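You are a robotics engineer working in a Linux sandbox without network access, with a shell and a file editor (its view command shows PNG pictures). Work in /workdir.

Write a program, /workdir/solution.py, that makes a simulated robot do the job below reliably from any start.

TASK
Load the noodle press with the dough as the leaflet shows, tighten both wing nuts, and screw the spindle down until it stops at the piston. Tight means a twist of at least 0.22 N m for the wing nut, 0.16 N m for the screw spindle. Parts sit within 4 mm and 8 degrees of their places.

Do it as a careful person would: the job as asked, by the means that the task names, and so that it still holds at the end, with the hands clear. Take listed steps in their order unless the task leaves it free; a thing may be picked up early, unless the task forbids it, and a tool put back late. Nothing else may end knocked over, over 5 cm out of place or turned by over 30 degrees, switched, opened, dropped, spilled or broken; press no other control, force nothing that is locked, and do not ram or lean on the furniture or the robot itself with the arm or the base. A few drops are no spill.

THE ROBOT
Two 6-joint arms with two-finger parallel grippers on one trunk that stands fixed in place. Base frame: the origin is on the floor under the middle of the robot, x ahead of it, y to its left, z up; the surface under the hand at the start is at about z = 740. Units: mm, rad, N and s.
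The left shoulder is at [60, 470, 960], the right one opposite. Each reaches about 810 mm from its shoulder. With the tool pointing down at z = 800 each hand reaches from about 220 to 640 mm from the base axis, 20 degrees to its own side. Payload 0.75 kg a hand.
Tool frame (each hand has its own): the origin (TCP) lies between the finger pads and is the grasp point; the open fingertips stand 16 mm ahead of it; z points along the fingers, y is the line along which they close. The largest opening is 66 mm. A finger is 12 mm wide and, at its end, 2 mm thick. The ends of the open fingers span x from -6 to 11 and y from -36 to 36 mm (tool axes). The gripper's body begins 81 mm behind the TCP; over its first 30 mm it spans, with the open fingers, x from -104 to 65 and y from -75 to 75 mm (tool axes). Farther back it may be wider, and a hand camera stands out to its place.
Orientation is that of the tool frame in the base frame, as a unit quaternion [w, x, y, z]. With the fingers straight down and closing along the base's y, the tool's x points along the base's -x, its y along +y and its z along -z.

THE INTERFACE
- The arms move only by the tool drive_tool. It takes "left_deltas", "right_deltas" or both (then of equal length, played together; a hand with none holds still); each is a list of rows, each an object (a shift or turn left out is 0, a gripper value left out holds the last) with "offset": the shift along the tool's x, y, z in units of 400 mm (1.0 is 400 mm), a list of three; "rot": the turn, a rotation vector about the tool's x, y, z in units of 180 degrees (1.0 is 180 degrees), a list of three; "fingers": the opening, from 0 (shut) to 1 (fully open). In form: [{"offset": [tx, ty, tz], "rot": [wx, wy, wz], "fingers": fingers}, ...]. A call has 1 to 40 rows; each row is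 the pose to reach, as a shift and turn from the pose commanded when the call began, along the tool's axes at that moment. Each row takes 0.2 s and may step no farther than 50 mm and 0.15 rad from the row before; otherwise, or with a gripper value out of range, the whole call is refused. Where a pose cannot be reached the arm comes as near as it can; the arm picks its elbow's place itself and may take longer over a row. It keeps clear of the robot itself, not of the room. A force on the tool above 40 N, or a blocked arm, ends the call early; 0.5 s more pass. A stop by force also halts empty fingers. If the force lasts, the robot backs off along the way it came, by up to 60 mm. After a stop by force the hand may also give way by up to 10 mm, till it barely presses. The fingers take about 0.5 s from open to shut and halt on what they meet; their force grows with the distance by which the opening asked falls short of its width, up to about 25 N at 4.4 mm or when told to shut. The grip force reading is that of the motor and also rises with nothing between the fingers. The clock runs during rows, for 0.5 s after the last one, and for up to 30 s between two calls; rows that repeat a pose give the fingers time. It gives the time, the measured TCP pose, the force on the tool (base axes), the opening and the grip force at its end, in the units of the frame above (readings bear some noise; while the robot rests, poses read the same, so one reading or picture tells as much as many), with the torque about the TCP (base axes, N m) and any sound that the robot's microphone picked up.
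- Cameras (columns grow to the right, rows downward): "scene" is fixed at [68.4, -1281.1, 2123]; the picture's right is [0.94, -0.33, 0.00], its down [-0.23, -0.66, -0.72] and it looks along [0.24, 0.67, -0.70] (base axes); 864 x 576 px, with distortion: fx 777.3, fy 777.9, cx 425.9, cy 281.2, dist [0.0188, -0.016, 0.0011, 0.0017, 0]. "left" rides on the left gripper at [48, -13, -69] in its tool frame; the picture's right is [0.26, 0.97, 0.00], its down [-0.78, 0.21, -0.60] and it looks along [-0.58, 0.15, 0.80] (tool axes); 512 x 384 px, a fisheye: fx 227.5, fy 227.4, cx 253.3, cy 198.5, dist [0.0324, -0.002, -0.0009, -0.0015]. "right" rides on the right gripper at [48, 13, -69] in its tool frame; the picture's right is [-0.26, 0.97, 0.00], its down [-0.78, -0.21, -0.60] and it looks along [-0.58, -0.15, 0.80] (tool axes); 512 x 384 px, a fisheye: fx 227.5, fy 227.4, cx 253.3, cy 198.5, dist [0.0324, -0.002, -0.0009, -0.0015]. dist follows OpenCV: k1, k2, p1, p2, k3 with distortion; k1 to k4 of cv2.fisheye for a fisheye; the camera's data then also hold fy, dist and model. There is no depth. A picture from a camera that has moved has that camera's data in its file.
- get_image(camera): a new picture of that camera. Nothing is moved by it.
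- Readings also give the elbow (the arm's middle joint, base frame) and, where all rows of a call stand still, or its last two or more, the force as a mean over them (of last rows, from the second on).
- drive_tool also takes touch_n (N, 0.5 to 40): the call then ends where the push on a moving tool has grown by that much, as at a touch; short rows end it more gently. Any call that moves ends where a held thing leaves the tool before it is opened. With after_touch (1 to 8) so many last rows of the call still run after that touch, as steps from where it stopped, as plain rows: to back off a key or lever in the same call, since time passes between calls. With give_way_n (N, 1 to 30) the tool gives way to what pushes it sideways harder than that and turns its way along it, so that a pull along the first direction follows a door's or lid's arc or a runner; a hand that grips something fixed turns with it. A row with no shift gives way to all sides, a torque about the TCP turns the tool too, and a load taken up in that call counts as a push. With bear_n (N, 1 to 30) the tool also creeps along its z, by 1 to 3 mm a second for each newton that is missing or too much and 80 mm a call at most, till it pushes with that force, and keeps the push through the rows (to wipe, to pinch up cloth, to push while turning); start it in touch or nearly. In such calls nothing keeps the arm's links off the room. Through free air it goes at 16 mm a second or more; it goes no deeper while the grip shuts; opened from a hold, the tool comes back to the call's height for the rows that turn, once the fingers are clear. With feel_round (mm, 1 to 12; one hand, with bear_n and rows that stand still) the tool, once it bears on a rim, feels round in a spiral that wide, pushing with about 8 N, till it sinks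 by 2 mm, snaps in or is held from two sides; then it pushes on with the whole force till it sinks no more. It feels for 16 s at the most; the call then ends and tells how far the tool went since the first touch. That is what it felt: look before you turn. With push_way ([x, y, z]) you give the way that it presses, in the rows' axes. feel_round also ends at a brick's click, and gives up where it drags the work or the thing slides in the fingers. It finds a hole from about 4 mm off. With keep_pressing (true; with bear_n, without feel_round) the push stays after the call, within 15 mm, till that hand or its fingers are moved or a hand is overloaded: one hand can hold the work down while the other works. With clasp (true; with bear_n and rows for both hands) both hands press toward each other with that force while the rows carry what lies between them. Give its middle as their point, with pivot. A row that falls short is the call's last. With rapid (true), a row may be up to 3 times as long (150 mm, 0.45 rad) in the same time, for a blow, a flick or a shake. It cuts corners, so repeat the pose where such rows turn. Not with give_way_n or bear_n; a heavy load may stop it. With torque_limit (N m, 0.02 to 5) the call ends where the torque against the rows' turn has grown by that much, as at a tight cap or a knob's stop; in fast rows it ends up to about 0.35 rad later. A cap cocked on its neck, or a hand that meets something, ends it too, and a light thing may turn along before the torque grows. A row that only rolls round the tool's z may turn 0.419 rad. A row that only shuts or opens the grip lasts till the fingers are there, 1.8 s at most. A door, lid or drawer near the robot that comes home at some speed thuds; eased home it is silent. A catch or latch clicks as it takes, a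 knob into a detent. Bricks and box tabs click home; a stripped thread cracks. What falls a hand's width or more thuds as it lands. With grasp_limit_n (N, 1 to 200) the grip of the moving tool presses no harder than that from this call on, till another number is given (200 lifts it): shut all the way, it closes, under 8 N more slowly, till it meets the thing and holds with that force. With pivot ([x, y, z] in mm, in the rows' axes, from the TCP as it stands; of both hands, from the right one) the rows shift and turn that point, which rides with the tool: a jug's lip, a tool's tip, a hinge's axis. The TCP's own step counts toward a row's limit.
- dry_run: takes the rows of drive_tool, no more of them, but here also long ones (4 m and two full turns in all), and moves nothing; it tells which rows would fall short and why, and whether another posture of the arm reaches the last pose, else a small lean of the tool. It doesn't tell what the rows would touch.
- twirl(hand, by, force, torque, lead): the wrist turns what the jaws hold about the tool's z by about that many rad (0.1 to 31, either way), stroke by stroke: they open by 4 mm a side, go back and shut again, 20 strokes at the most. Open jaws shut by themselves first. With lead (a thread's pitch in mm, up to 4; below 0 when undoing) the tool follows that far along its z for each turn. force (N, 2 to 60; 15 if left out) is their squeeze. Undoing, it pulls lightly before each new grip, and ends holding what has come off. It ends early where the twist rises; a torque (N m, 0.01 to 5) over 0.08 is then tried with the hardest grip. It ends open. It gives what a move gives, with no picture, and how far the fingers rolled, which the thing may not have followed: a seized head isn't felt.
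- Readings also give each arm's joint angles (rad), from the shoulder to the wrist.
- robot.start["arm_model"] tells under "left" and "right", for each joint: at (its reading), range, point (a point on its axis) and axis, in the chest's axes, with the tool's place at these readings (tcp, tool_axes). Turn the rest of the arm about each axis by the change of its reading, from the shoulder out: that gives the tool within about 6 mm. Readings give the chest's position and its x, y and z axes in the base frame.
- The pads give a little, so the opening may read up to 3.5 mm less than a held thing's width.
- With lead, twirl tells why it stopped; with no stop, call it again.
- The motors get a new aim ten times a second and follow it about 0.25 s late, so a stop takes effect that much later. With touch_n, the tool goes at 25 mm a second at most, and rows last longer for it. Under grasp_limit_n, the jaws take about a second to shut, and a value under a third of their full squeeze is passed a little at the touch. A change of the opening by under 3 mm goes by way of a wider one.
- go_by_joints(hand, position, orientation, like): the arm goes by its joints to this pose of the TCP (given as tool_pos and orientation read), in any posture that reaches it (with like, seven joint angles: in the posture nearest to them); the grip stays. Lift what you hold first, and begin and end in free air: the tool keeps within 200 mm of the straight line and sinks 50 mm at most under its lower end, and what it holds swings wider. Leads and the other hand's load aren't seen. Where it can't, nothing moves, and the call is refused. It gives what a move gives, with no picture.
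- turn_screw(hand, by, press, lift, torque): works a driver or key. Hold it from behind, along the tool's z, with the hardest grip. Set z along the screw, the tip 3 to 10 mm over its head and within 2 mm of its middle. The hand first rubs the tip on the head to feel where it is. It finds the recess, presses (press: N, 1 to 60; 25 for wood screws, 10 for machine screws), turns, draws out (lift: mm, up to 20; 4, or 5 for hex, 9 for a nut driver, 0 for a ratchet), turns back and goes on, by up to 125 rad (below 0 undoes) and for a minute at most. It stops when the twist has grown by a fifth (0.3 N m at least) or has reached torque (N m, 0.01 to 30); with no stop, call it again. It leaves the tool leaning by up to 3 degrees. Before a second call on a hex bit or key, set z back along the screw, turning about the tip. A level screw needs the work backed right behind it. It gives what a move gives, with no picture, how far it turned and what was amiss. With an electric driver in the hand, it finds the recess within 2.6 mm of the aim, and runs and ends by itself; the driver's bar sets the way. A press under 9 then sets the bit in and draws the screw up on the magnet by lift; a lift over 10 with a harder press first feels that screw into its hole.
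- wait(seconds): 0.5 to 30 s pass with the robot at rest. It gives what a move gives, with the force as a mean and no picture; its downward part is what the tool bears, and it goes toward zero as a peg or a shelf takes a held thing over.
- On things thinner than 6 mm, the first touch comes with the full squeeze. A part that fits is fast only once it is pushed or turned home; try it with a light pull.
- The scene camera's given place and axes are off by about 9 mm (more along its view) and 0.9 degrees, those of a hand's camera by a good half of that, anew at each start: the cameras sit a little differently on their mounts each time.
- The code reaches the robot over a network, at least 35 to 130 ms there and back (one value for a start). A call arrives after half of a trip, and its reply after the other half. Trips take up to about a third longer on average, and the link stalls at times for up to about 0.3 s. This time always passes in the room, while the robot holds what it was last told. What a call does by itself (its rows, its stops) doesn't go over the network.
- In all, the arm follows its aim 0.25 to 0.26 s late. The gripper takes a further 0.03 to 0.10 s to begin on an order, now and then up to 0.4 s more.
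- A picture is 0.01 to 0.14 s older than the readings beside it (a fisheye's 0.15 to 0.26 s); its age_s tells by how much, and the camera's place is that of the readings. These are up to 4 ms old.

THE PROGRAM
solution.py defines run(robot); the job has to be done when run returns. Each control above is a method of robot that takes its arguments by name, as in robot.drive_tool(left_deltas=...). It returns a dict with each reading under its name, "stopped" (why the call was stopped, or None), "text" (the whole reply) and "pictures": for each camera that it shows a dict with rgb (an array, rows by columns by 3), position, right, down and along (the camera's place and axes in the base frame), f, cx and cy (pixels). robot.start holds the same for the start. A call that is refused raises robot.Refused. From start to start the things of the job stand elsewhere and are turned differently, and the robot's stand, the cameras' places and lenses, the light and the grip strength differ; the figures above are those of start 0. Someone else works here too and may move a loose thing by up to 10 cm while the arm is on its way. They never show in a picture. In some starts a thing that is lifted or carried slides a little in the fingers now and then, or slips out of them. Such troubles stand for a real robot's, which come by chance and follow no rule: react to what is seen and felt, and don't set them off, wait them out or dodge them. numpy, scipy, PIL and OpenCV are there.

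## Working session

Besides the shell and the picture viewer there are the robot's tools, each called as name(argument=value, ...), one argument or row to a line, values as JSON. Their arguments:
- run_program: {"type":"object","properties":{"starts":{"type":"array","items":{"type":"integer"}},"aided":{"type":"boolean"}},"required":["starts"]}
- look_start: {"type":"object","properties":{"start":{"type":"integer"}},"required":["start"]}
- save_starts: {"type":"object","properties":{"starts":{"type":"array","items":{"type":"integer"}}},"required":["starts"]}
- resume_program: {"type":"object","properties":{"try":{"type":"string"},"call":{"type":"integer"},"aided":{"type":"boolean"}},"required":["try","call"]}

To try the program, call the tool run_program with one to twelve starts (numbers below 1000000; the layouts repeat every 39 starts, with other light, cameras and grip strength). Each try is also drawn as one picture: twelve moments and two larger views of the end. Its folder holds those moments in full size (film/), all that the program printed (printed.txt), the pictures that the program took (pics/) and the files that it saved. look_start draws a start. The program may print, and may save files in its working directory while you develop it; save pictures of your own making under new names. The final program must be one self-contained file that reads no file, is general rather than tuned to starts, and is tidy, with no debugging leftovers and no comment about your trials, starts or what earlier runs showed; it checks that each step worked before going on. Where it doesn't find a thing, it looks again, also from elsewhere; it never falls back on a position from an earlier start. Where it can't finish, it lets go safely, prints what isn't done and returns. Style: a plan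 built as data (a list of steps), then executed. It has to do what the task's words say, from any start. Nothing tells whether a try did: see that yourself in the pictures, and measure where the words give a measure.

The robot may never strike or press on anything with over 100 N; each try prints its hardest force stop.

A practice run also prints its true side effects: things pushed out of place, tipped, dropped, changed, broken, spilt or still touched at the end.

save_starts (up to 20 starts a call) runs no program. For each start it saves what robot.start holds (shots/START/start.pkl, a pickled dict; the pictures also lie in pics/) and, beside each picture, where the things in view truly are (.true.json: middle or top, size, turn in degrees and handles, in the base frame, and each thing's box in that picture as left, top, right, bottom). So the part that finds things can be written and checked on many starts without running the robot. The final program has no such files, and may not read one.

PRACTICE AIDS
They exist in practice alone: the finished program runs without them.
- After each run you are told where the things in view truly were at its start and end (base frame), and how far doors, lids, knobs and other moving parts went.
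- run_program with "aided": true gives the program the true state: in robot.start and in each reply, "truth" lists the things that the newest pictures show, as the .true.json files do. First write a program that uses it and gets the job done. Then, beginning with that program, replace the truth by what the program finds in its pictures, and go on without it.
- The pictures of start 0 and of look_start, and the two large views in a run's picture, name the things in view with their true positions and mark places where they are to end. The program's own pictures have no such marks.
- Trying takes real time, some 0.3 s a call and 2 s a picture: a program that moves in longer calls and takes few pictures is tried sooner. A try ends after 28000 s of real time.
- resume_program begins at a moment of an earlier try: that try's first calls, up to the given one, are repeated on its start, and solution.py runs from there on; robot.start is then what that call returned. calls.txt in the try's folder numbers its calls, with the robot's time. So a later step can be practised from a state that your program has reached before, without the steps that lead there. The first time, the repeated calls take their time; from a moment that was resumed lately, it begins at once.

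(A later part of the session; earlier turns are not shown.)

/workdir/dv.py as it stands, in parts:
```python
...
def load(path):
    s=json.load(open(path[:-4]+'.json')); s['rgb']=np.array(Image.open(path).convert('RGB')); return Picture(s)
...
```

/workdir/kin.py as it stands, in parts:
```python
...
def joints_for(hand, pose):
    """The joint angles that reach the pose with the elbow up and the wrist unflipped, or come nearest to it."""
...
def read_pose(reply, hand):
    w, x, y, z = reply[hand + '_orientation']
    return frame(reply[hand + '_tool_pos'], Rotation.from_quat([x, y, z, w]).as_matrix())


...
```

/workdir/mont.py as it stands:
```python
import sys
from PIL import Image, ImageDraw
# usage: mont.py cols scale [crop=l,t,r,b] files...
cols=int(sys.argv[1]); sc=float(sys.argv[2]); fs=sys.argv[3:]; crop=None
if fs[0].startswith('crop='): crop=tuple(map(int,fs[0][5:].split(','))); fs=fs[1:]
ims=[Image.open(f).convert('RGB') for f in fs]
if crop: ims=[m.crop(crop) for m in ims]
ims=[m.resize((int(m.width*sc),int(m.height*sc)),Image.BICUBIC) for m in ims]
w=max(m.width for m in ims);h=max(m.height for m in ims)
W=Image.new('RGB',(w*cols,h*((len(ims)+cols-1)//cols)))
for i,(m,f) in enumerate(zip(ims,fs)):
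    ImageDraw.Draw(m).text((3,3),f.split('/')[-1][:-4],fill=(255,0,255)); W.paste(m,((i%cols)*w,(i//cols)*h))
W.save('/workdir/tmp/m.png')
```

resume_program(
  try="016_start8",
  call=124,
  aided=true,
)

```text
start 8: the program ran to its end; ended at 228 s after 77 calls; force stops 0; side effects: none; picture: runs/017_start8/film.png
truly, at the start (base frame, mm): noodle disc middle [523.0, 286.0, 782.0], turned 63.0 degrees; press barrel middle [438.0, 491.0, 775.0], turned 98.0 degrees; rice dough roll middle [304.0, 146.0, 762.0], turned -131.0 degrees; piston middle [277.0, 12.0, 762.0], turned -149.0 degrees; bridge bar middle [370.0, -188.0, 750.0], turned -177.0 degrees; wing nut middle [475.0, -69.0, 752.0], turned 38.0 degrees; wing nut middle [527.0, -277.0, 752.0], turned 167.0 degrees; screw spindle middle [496.0, 233.0, 786.0], turned -27.0 degrees; press stand middle [444.0, 70.0, 844.0], turned -90.0 degrees; parts block middle [510.0, 260.0, 760.0], turned -117.0 degrees; leaflet middle [699.0, -178.0, 873.0], turned -86.0 degrees; steel saucer middle [320.0, 390.0, 745.0], turned 90.0 degrees
truly, at the end (base frame, mm): noodle disc middle [420.0, 71.0, 825.0], turned 6.0 degrees; press barrel middle [418.0, 69.0, 862.0], turned 177.0 degrees; rice dough roll middle [283.0, 194.0, 762.0], turned -129.0 degrees; piston middle [419.0, 69.0, 849.0], turned -164.0 degrees; bridge bar middle [370.0, -188.0, 750.0], turned -177.0 degrees; wing nut middle [475.0, -69.0, 752.0], turned 38.0 degrees; wing nut middle [527.0, -277.0, 752.0], turned 167.0 degrees; screw spindle middle [496.0, 231.0, 786.0], turned -23.0 degrees; steel saucer middle [320.0, 390.0, 745.0], turned 90.0 degrees; parts block middle [510.0, 260.0, 760.0], turned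 -117.0 degrees; press stand middle [444.0, 70.0, 844.0], turned -90.0 degrees
ECKPOINT dough_held call 143
0.0
  spins [[4.4, 175.0, 558.0], [4.4, 170.0, 558.0], [4.4, 165.0, 558.0]]
   rehearse [ 0.2   0.31 -2.03 -0.05  0.15 -0.08]
  inhand dough 0.11 [ 0.22 -0.07 -0.02  0.05 -0.14  0.  ]
  sight barrel 0.84 [ 0.75 -0.42 -0.34 -0.26 -0.18 -0.12] -> [415.85  69.19 827.01] -0.2
   rehearse [ 0.8   0.59  0.73 -0.06  0.17  0.02]
  inhand dough 0.14 [ 0.04 -0.21  0.22 -0.27 -0.75 -0.  ]
  sight barrel 0.82 [ 0.39  0.26  0.11 -0.28 -0.08 -0.08] -> [415.71  69.22 827.02] -0.2
   rehearse [ 0.32  0.97 -2.33  0.13  0.02  0.07]
   peck [0 0] [ 1.15 -1.23  3.85 -0.44 -0.39 -0.03] z -1.2 [5.9, -5.5, 1.2]
   peck [0 0] [-0.17 -0.09  1.73 -0.19 -0.13  0.12] z -3.3 [6.5, -5.5, 0.2]
[414.72  69.66 876.02]
   TRUE rice dough roll [283.0, 194.0, 762.0] -129.0 tilt 0 [740.0, 785.0]
   TRUE press barrel [418.0, 69.0, 862.0] 176.0 tilt 1 [826.0, 898.0]
   TRUE rice dough roll [283.0, 194.0, 762.0] -129.0 tilt 0 [740.0, 785.0]
   TRUE press stand [444.0, 70.0, 844.0] -90.0 tilt 0 [740.0, 948.0]
CHECKPOINT dough_in call 163
  grasp piston lean 25 flip 180 head -309 spin -170 room 7.7
  sight piston 0.7 [-4.33  0.87 -2.07  0.38 -0.23 -0.11] -> [276.45  12.39 740.09] -149.0
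  settle 3.1/-5.7/0.2 0.7/-0.9/0.2
  settle 1.2/-5.9/0.4 3.0/-3.7/0.8 3.4/-2.5/0.5 3.5/-1.8/0.5 3.5/-1.7/0.5 3.5/-1.7/0.4 3.5/-1.6/0.4 3.5/-1.6/0.4 3.5/-1.6/0.4
  inhand piston 0.69 [ 0.14  0.93 -1.11  0.27  1.09  0.12]
   TRUE piston [270.0, 11.0, 849.0] -147.0 tilt 1 [826.0, 872.0]
  held at [268.95  11.75 828.04] [   0.86    1.22 -148.06]
CHECKPOINT piston_held call 182
  spins [[6.8, -165.0, 588.0], [5.9, -120.0, 586.0], [4.4, -125.0, 583.0]]
   rehearse [  0.37  -1.14 -10.67  -0.78   0.05  -0.15]
  inhand piston 0.75 [-0.09  0.11  0.46 -0.25 -0.18 -0.11]
  sight barrel 0.88 [ 0.6  -0.56 -2.01  0.19 -0.05  0.02] -> [416.12  69.16 827.05] -0.2
   rehearse [-0.97 -0.15 -0.07 -0.33  0.26 -0.29]
  inhand piston 0.53 [ 0.3  -0.39  0.08  0.08  0.67  0.04]
  sight barrel 0.86 [ 0.1  -0.3  -0.28  0.05 -0.    0.  ] -> [416.16  69.17 827.05] -0.2
   rehearse [-0.82  0.8   1.15  0.46  0.01 -0.05]
   peck [0 0] [-0.07 -0.4  -0.08  0.14  0.05  0.22] z -5.1 [1.3, 2.1, -4.8]
[416.53  69.16 877.3 ]
   TRUE piston [418.0, 68.0, 900.0] -163.0 tilt 2 [876.0, 923.0]
   TRUE press barrel [418.0, 69.0, 862.0] 177.0 tilt 2 [826.0, 898.0]
   TRUE rice dough roll [283.0, 194.0, 762.0] -129.0 tilt 0 [740.0, 785.0]
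   TRUE piston [419.0, 69.0, 849.0] -164.0 tilt 0 [827.0, 872.0]
CHECKPOINT piston_in call 201
```

```bash
cd /workdir && cut -c1-200 runs/017_start8/printed.txt | head -30
```

```text
  grasp dough lean 0 flip 180 head -71 spin 150 room 6.1
  sight dough 0.83 [ 2.89  5.3   1.98 -0.52 -0.11 -0.04] -> [301.99 146.94 740.24] -131.0
  settle 0.9/-6.7/0.2 0.6/-1.5/0.2
  settle 0.7/-5.0/0.2 2.4/1.0/0.6 0.6/1.4/0.3 0.9/1.6/0.6 0.7/1.6/0.5 0.8/1.5/0.5 1.1/1.5/0.4 0.5/1.5/0.2 0.6/1.6/0.4
  inhand dough 0.05 [-0.65  2.73  0.51  3.29  1.43 -0.05]
   TRUE rice dough roll [283.0, 194.0, 762.0] -129.0 tilt 0 [740.0, 785.0]
  held at [300.32 145.87 832.06] [  -0.36   -0.53 -130.3 ]
CHECKPOINT dough_held call 143
0.0
  spins [[4.4, 175.0, 558.0], [4.4, 170.0, 558.0], [4.4, 165.0, 558.0]]
   rehearse [ 0.2   0.31 -2.03 -0.05  0.15 -0.08]
  inhand dough 0.11 [ 0.22 -0.07 -0.02  0.05 -0.14  0.  ]
  sight barrel 0.84 [ 0.75 -0.42 -0.34 -0.26 -0.18 -0.12] -> [415.85  69.19 827.01] -0.2
   rehearse [ 0.8   0.59  0.73 -0.06  0.17  0.02]
  inhand dough 0.14 [ 0.04 -0.21  0.22 -0.27 -0.75 -0.  ]
  sight barrel 0.82 [ 0.39  0.26  0.11 -0.28 -0.08 -0.08] -> [415.71  69.22 827.02] -0.2
   rehearse [ 0.32  0.97 -2.33  0.13  0.02  0.07]
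   peck [0 0] [ 1.15 -1.23  3.85 -0.44 -0.39 -0.03] z -1.2 [5.9, -5.5, 1.2]
   peck [0 0] [-0.17 -0.09  1.73 -0.19 -0.13  0.12] z -3.3 [6.5, -5.5, 0.2]
[414.72  69.66 876.02]
   TRUE rice dough roll [283.0, 194.0, 762.0] -129.0 tilt 0 [740.0, 785.0]
   TRUE press barrel [418.0, 69.0, 862.0] 176.0 tilt 1 [826.0, 898.0]
   TRUE rice dough roll [283.0, 194.0, 762.0] -129.0 tilt 0 [740.0, 785.0]
   TRUE press stand [444.0, 70.0, 844.0] -90.0 tilt 0 [740.0, 948.0]
CHECKPOINT dough_in call 163
  grasp piston lean 25 flip 180 head -309 spin -170 room 7.7
  sight piston 0.7 [-4.33  0.87 -2.07  0.38 -0.23 -0.11] -> [276.45  12.39 740.09] -149.0
  settle 3.1/-5.7/0.2 0.7/-0.9/0.2
  settle 1.2/-5.9/0.4 3.0/-3.7/0.8 3.4/-2.5/0.5 3.5/-1.8/0.5 3.5/-1.7/0.5 3.5/-1.7/0.4 3.5/-1.6/0.4 3.5/-1.6/0.4 3.5/-1.6/0.4
  inhand piston 0.69 [ 0.14  0.93 -1.11  0.27  1.09  0.12]
```

```bash
cd /workdir && cat > tmp/lg.py <<'E'
import sys; sys.path.insert(0,'/workdir')
from dv import *
run,h,a,b=sys.argv[1],sys.argv[2],int(sys.argv[3]),int(sys.argv[4])
for i,(n,kw,r) in list(enumerate(pickle.load(open(f'runs/{run}/log.pkl','rb'))))[a:b]:
    if h+'_tool_pos' in r and 'cmd' in r:
        c=joints_for(h,r['cmd'][h]); q=joints_for(h,read_pose(r,h))
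        print(i,r['time'],np.round(c*1000).astype(int),np.round((q-c)*1000).astype(int),r[h+'_tool_pos'],r[h+'_force'],r[h+'_wrist_torque'],r[h+'_grip_width'],r[h+'_finger_force'],r['stopped'] or '',r.get('sound',''))
    else: print(i,n)
E
python3 tmp/lg.py 017_start8 left 1 20;  python3 tmp/lg.py 017_start8 right 44 56; ls runs/017_start8/pics | grep png; python3 mont.py 4 0.9 $(ls runs/017_start8/pics/*.png | tail -17 | head -16)
```

```text
1 138.2 [ 894  230 1771   79 1129 2824] [-5 12 -8 -3  0 -5] [304.1, 147.8, 910.9] [4.4, -3.6, -0.2] [0.07, 0.03, -0.03] 60.1 0.0  
2 139.5 [ 898  376 1888   82  874 2831] [-3 -4 -7 -3 -6  0] [302.2, 148.6, 829.0] [1.0, -0.9, 1.9] [0.03, 0.01, -0.08] 60.1 0.0  
3 get_image
4 140.5 [ 901  413 1910   82  821 2820] [-6 -8 -8 -2 -1  7] [300.3, 151.6, 810.8] [1.0, -0.7, 2.2] [0.05, 0.02, 0.08] 60.1 0.1  
5 141.2 [ 902  428 1910   82  807 2820] [ -4 -11  -4  -1  -2   8] [299.1, 151.1, 805.6] [0.8, -1.1, 1.9] [0.03, 0.02, 0.0] 60.1 0.1  
6 142.2 [ 902  468 1918   82  765 2820] [ -4 -13  -5   0  -3   5] [299.4, 151.5, 789.2] [0.4, -1.2, 1.5] [0.05, 0.02, 0.06] 60.1 0.1  
7 143.0 [ 902  480 1908   76  756 2830] [ -4 -11   5   3   2  -7] [298.3, 153.1, 783.2] [-2.9, 3.7, 1.2] [0.0, 0.02, -0.04] 60.1 0.1  
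8 143.8 [ 902  480 1908   73  746 2835] [-3 -7  0  3 10 -7] [299.6, 151.5, 782.8] [-2.6, 4.0, 1.8] [0.04, 0.06, 0.04] 60.1 0.0  
9 144.5 [ 902  480 1908   70  745 2839] [-2 -8  3 -5  3  7] [301.0, 151.9, 782.6] [-0.7, 1.9, 0.6] [0.04, 0.07, -0.06] 60.1 0.0  
10 145.3 [ 902  480 1908   75  747 2832] [-3 -7  1 -6  3 10] [300.9, 151.6, 782.6] [-0.8, 1.6, 0.4] [-0.01, -0.01, 0.05] 60.1 0.0  
11 146.2 [ 902  480 1908   78  749 2826] [-3 -7  0 -9  2 17] [300.9, 151.5, 782.7] [-0.9, 2.2, 0.7] [0.01, -0.06, 0.06] 60.1 0.0  
12 147.0 [ 902  480 1908   81  751 2820] [ -3  -7   0 -11  -3  12] [301.0, 150.9, 782.7] [-0.3, 0.1, 1.8] [0.05, 0.03, 0.05] 60.1 0.1  
13 147.8 [ 902  480 1908   82  756 2821] [-2 -7  1 -7 -5  8] [299.9, 151.2, 782.7] [-2.2, 2.2, 1.6] [-0.02, -0.02, 0.05] 60.1 0.0  
14 148.6 [ 902  480 1908   80  757 2825] [-2 -7  1 -5 -6  2] [299.9, 151.1, 782.6] [-1.4, 1.8, 1.1] [-0.04, -0.04, 0.04] 60.1 0.0  
15 149.9 [ 902  480 1908   80  757 2825] [-2 -7 -1  1 -5  3] [299.7, 150.1, 783.0] [0.3, -0.7, 1.1] [0.06, 0.01, -0.01] 0.0 25.6  
16 150.9 [ 902  439 1908   80  762 2825] [-2 13 -1  1 -1 -4] [300.6, 148.9, 791.2] [0.9, -1.9, -3.4] [-0.06, -0.03, 0.04] 0.0 26.0  
17 152.1 [ 902  388 1890   80  831 2833] [-2 10 11 -2 -7 -6] [299.1, 150.2, 813.7] [-0.1, 0.6, -2.1] [-0.03, -0.08, -0.11] 0.0 25.9  
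18 153.3 [ 902  275 1832   83 1007 2833] [-2  5 15  0 -8  2] [296.7, 148.8, 873.9] [0.3, 0.5, -2.7] [0.01, -0.06, -0.02] 0.0 25.9  
19 get_image
44 189.2 [ 1167   574  1720  -189   470 -2679] [ -8  -5 -11 -12   8  -5] [283.8, -3.8, 801.8] [1.4, 1.2, 1.4] [-0.09, 0.04, 0.04] 39.8 0.0  
45 190.1 [ 1167   610  1724  -212   433 -2653] [ -8  -9 -12 -19  15   5] [284.8, -4.9, 786.8] [1.3, -0.9, 4.8] [-0.35, 0.4, 0.18] 39.8 0.0  
46 190.9 [ 1167   621  1724  -225   420 -2658] [-10 -13 -11 -16   5  11] [286.7, -2.9, 784.6] [1.5, 0.1, 8.8] [-0.74, 0.8, 0.08] 39.8 0.0  
47 191.9 [ 1167   624  1724  -217   431 -2661] [-13 -15 -10 -23  -3  14] [287.5, -4.5, 783.4] [2.4, -0.4, 7.5] [-0.71, 0.84, 0.07] 39.8 0.1  
48 192.6 [ 1170   627  1724  -210   433 -2664] [-16 -16 -11 -31  -2  21] [287.4, -5.0, 782.7] [3.9, 0.7, 7.8] [-0.83, 1.01, 0.2] 39.8 0.0  
49 193.4 [ 1173   627  1724  -198   436 -2671] [-19 -16 -10 -43  -6  28] [287.4, -5.1, 782.6] [3.6, 1.0, 8.6] [-0.86, 1.0, 0.18] 39.8 0.2  
50 194.2 [ 1176   627  1724  -185   438 -2678] [-22 -16 -12 -51  -6  30] [287.4, -5.1, 782.6] [4.0, 0.4, 8.0] [-0.82, 1.0, 0.26] 39.8 0.0  
51 195.0 [ 1178   627  1724  -173   440 -2684] [-25 -16 -12 -63  -9  37] [287.4, -5.1, 782.5] [3.8, 0.2, 8.7] [-0.87, 1.02, 0.19] 39.8 0.1  
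52 195.7 [ 1181   627  1724  -161   443 -2691] [-27 -15 -12 -78  -9  46] [287.4, -5.2, 782.5] [3.9, 1.6, 8.9] [-0.84, 1.03, 0.2] 39.8 0.1  
53 196.5 [ 1184   627  1724  -149   445 -2698] [-30 -15 -12 -90 -11  53] [287.4, -5.2, 782.5] [3.2, 0.8, 9.8] [-0.81, 1.05, 0.23] 39.8 0.2  
54 197.8 [ 1184   627  1724  -149   445 -2698] [-29 -16 -12 -93 -12  54] [287.5, -5.0, 782.8] [3.5, -1.0, 8.3] [-0.18, 0.87, 0.5] 16.7 32.8  
55 198.7 [ 1184   578  1724  -208   446 -2670] [-23  28 -10 -66  -5  28] [287.1, -5.6, 784.8] [3.2, 5.6, -6.0] [0.03, 0.07, 0.08] 16.7 32.8  
150_left.png
154_left.png
171_left.png
179_left.png
182_left.png
187_left.png
189_left.png
193_left.png
198_right.png
215_right.png
223_right.png
225_right.png
229_right.png
232_right.png
235_right.png
```

View /workdir/tmp/m.png

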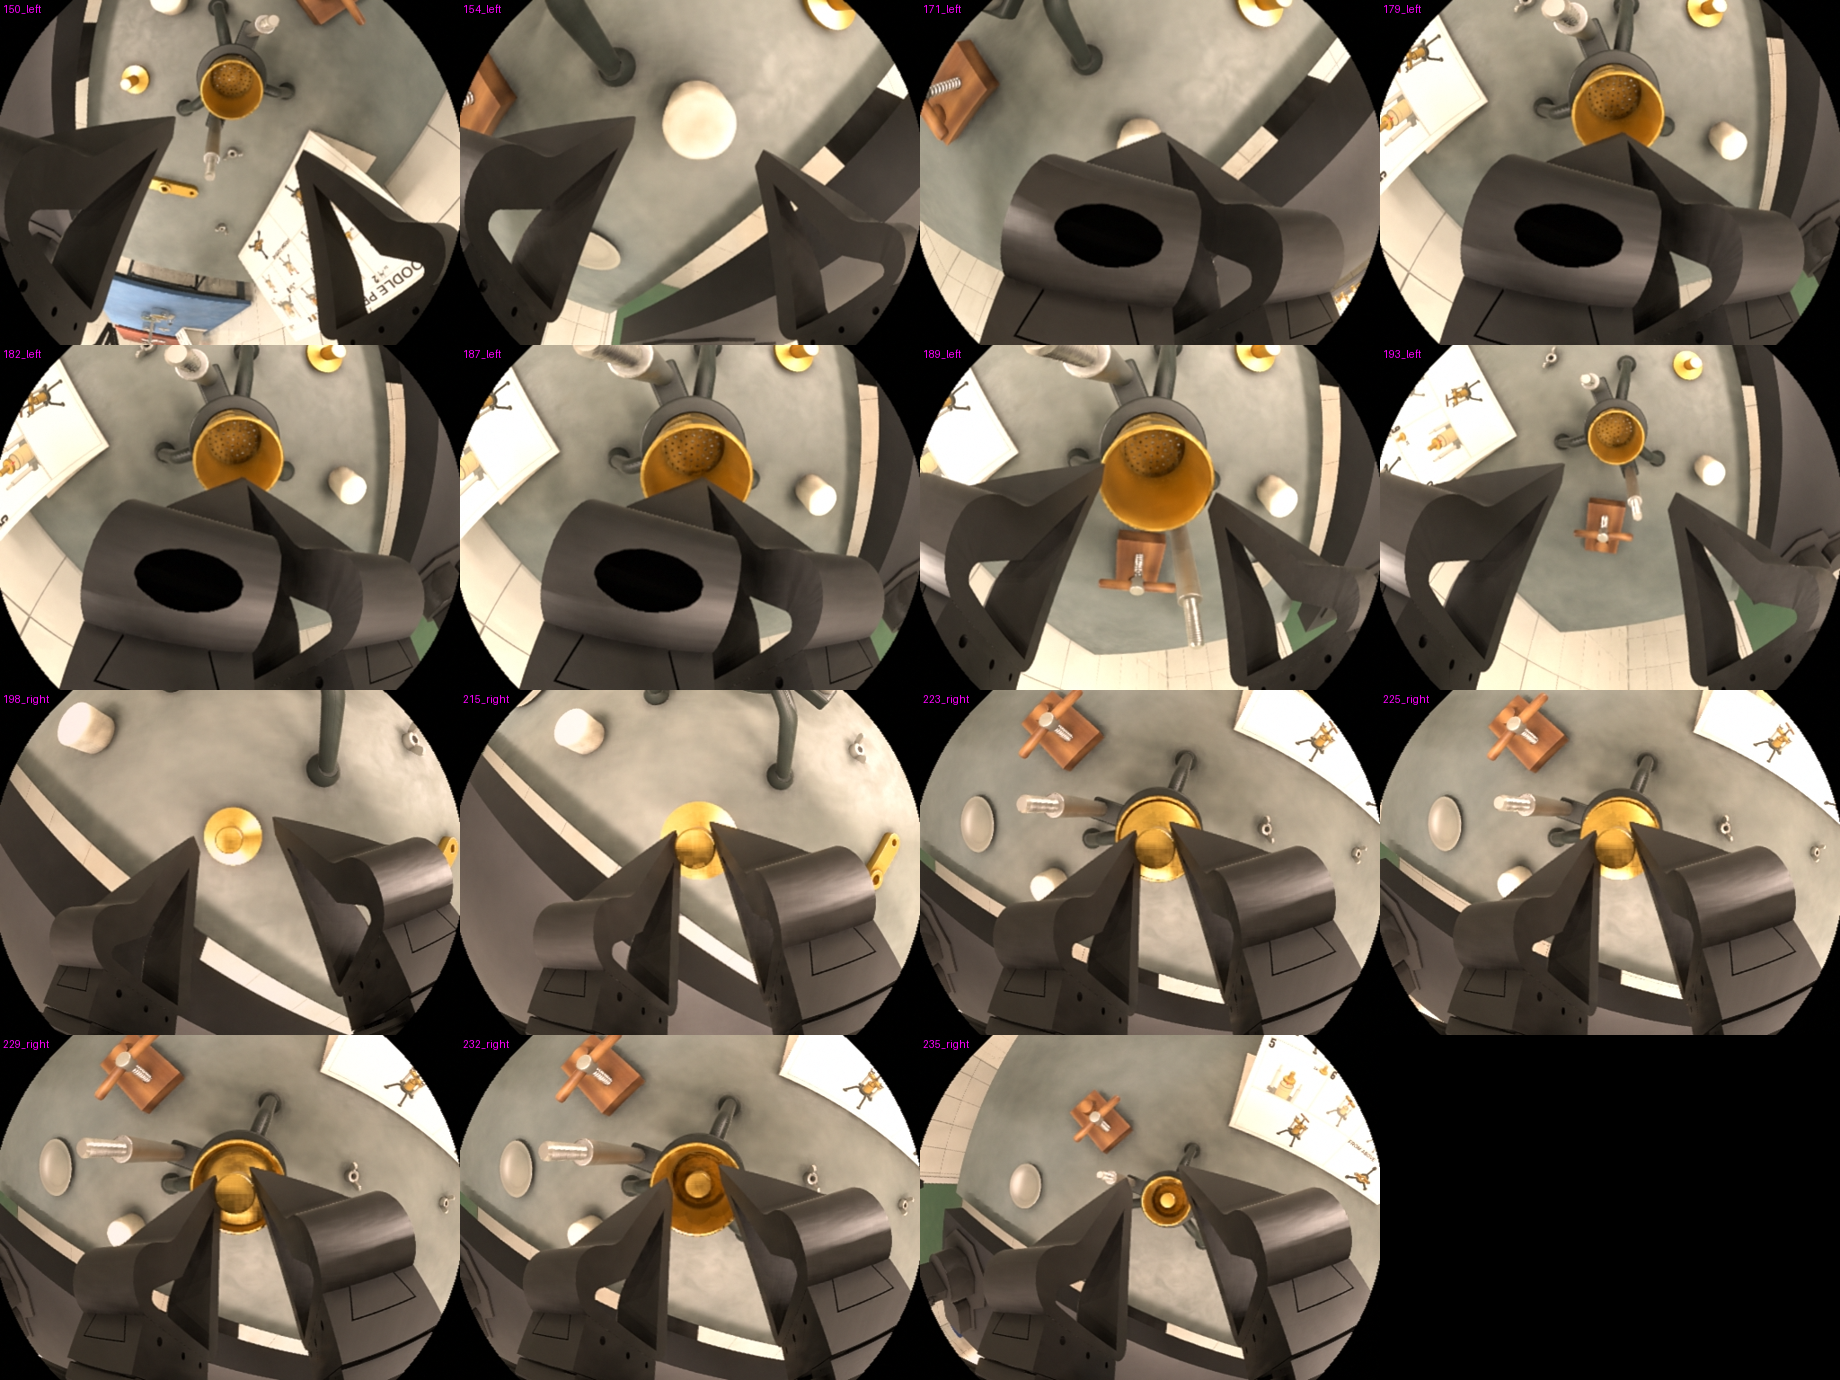

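```bash
cd /workdir && ls runs/017_start8/film; python3 mont.py 2 1.1 shots/8/pics/000_scene.png shots/3/pics/000_scene.png shots/11/pics/000_scene.png shots/20/pics/000_scene.png
```

```text
00_118s.png
01_126s.png
02_138s.png
03_146s.png
04_155s.png
05_165s.png
06_174s.png
07_186s.png
08_197s.png
09_208s.png
10_219s.png
11_228s.png
```

View /workdir/tmp/m.png

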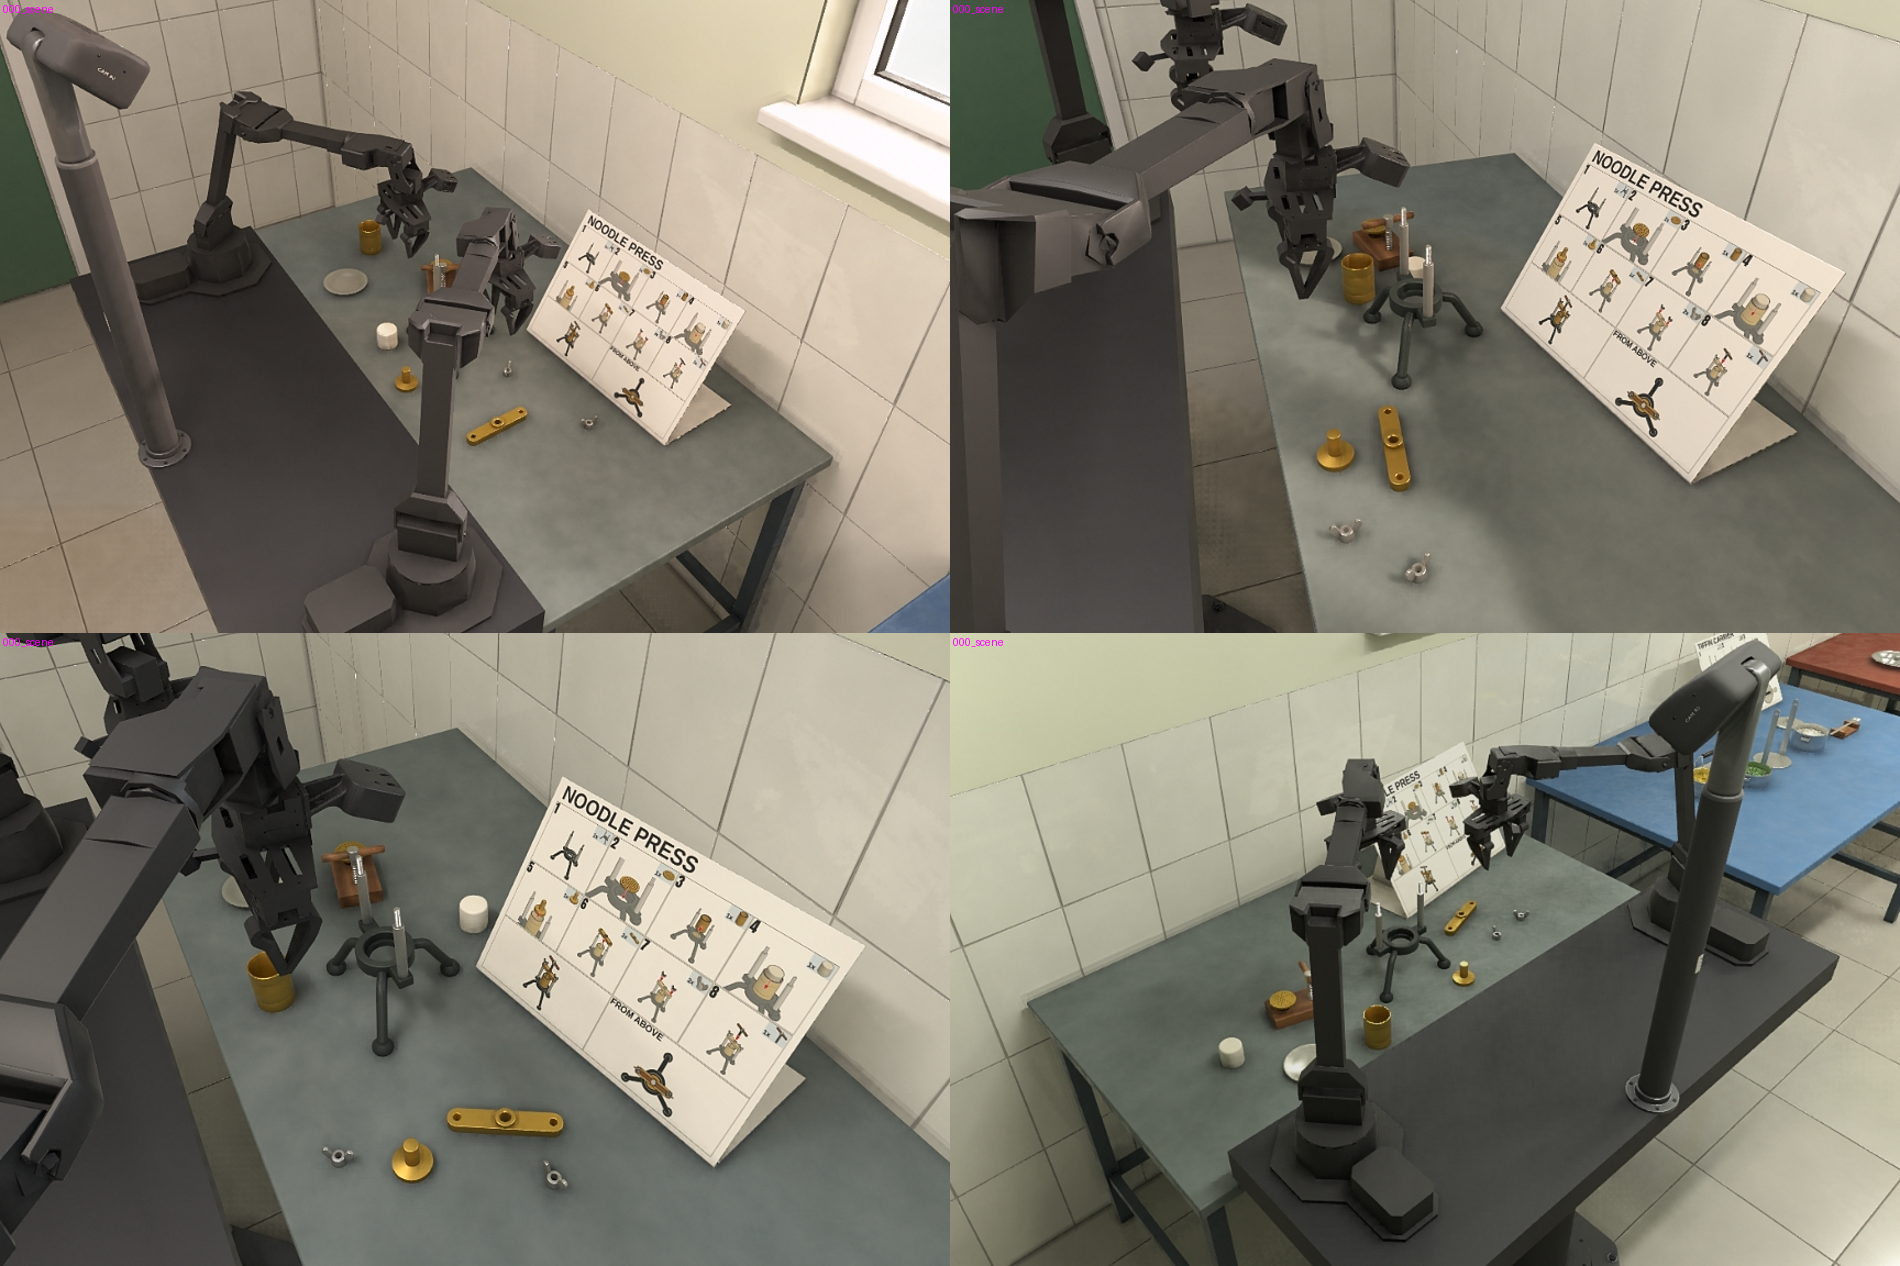

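View /workdir/runs/017_start8/film.png

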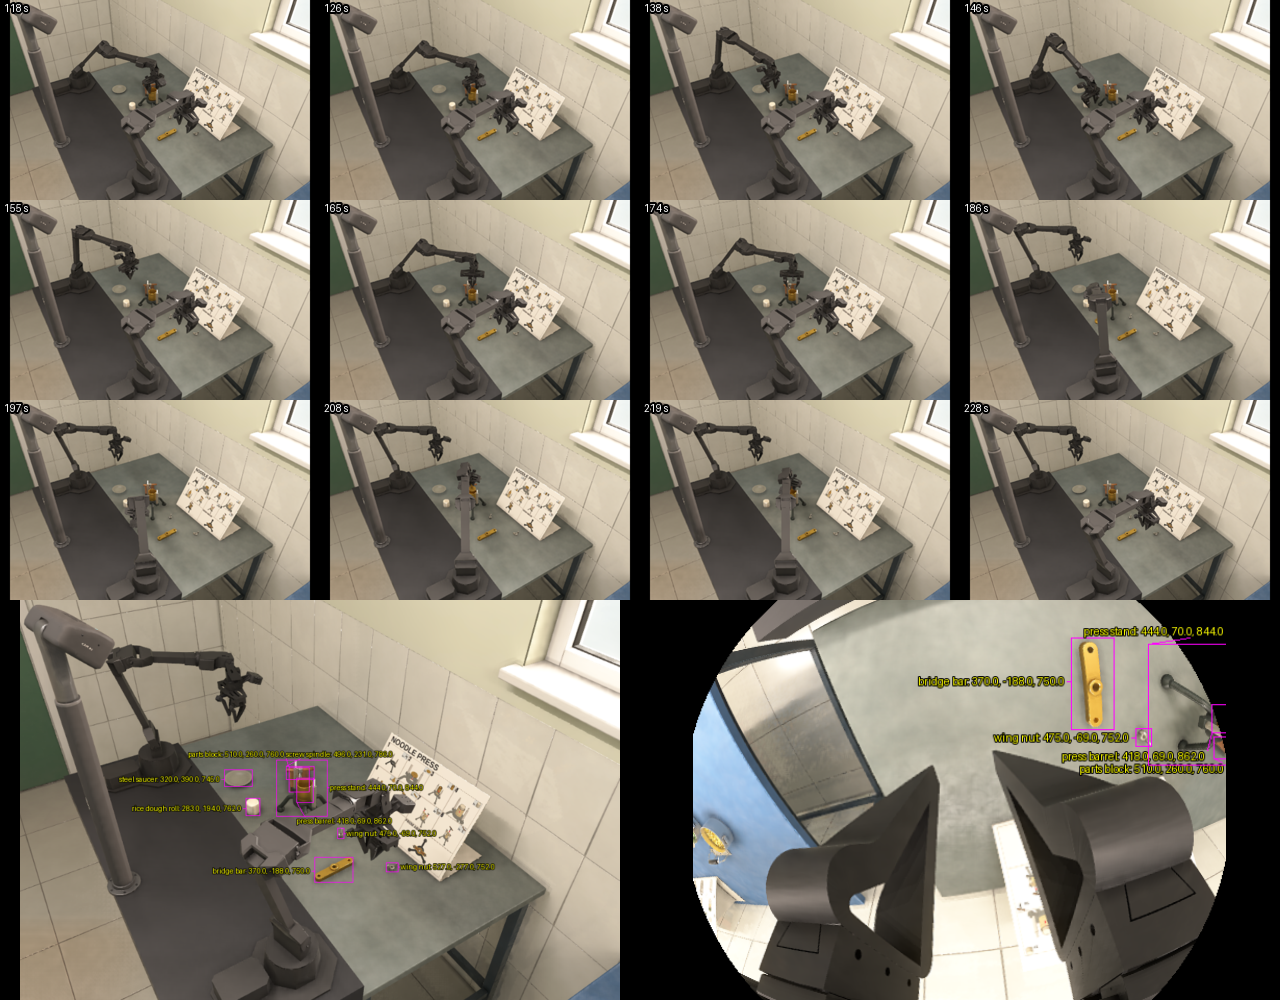

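```bash
cd /workdir; ls; wc -l *.py; cat mk.sh mke.sh
```

```text
dev.py
dv.py
est.py
exp.py
geo.py
kin.py
lib0.py
mk.sh
mke.sh
models.py
mont.py
parts.py
pics
proto.py
runs
shots
solution.py
start0
tmp
    55 dev.py
    63 dv.py
    91 est.py
    23 exp.py
   408 geo.py
    85 kin.py
    40 lib0.py
    65 models.py
    13 mont.py
   114 parts.py
   209 proto.py
   922 solution.py
  2088 total
#!/bin/bash
cd /workdir; cat "$@" | grep -v -E '^from (geo|kin|models|dv|see|act|est|parts|arm|plan|job|find) import' > solution.py
#!/bin/bash
# mke.sh START : experiment build with that layout's truth embedded
cd /workdir; python3 -c "
from dv import truth
print('TRUTH=',[{k:t[k] for k in ('name','centre','yaw','foot_top_z')} for t in truth($1)])" > tmp/truth.py
./mk.sh geo.py kin.py est.py parts.py proto.py tmp/truth.py exp.py
```

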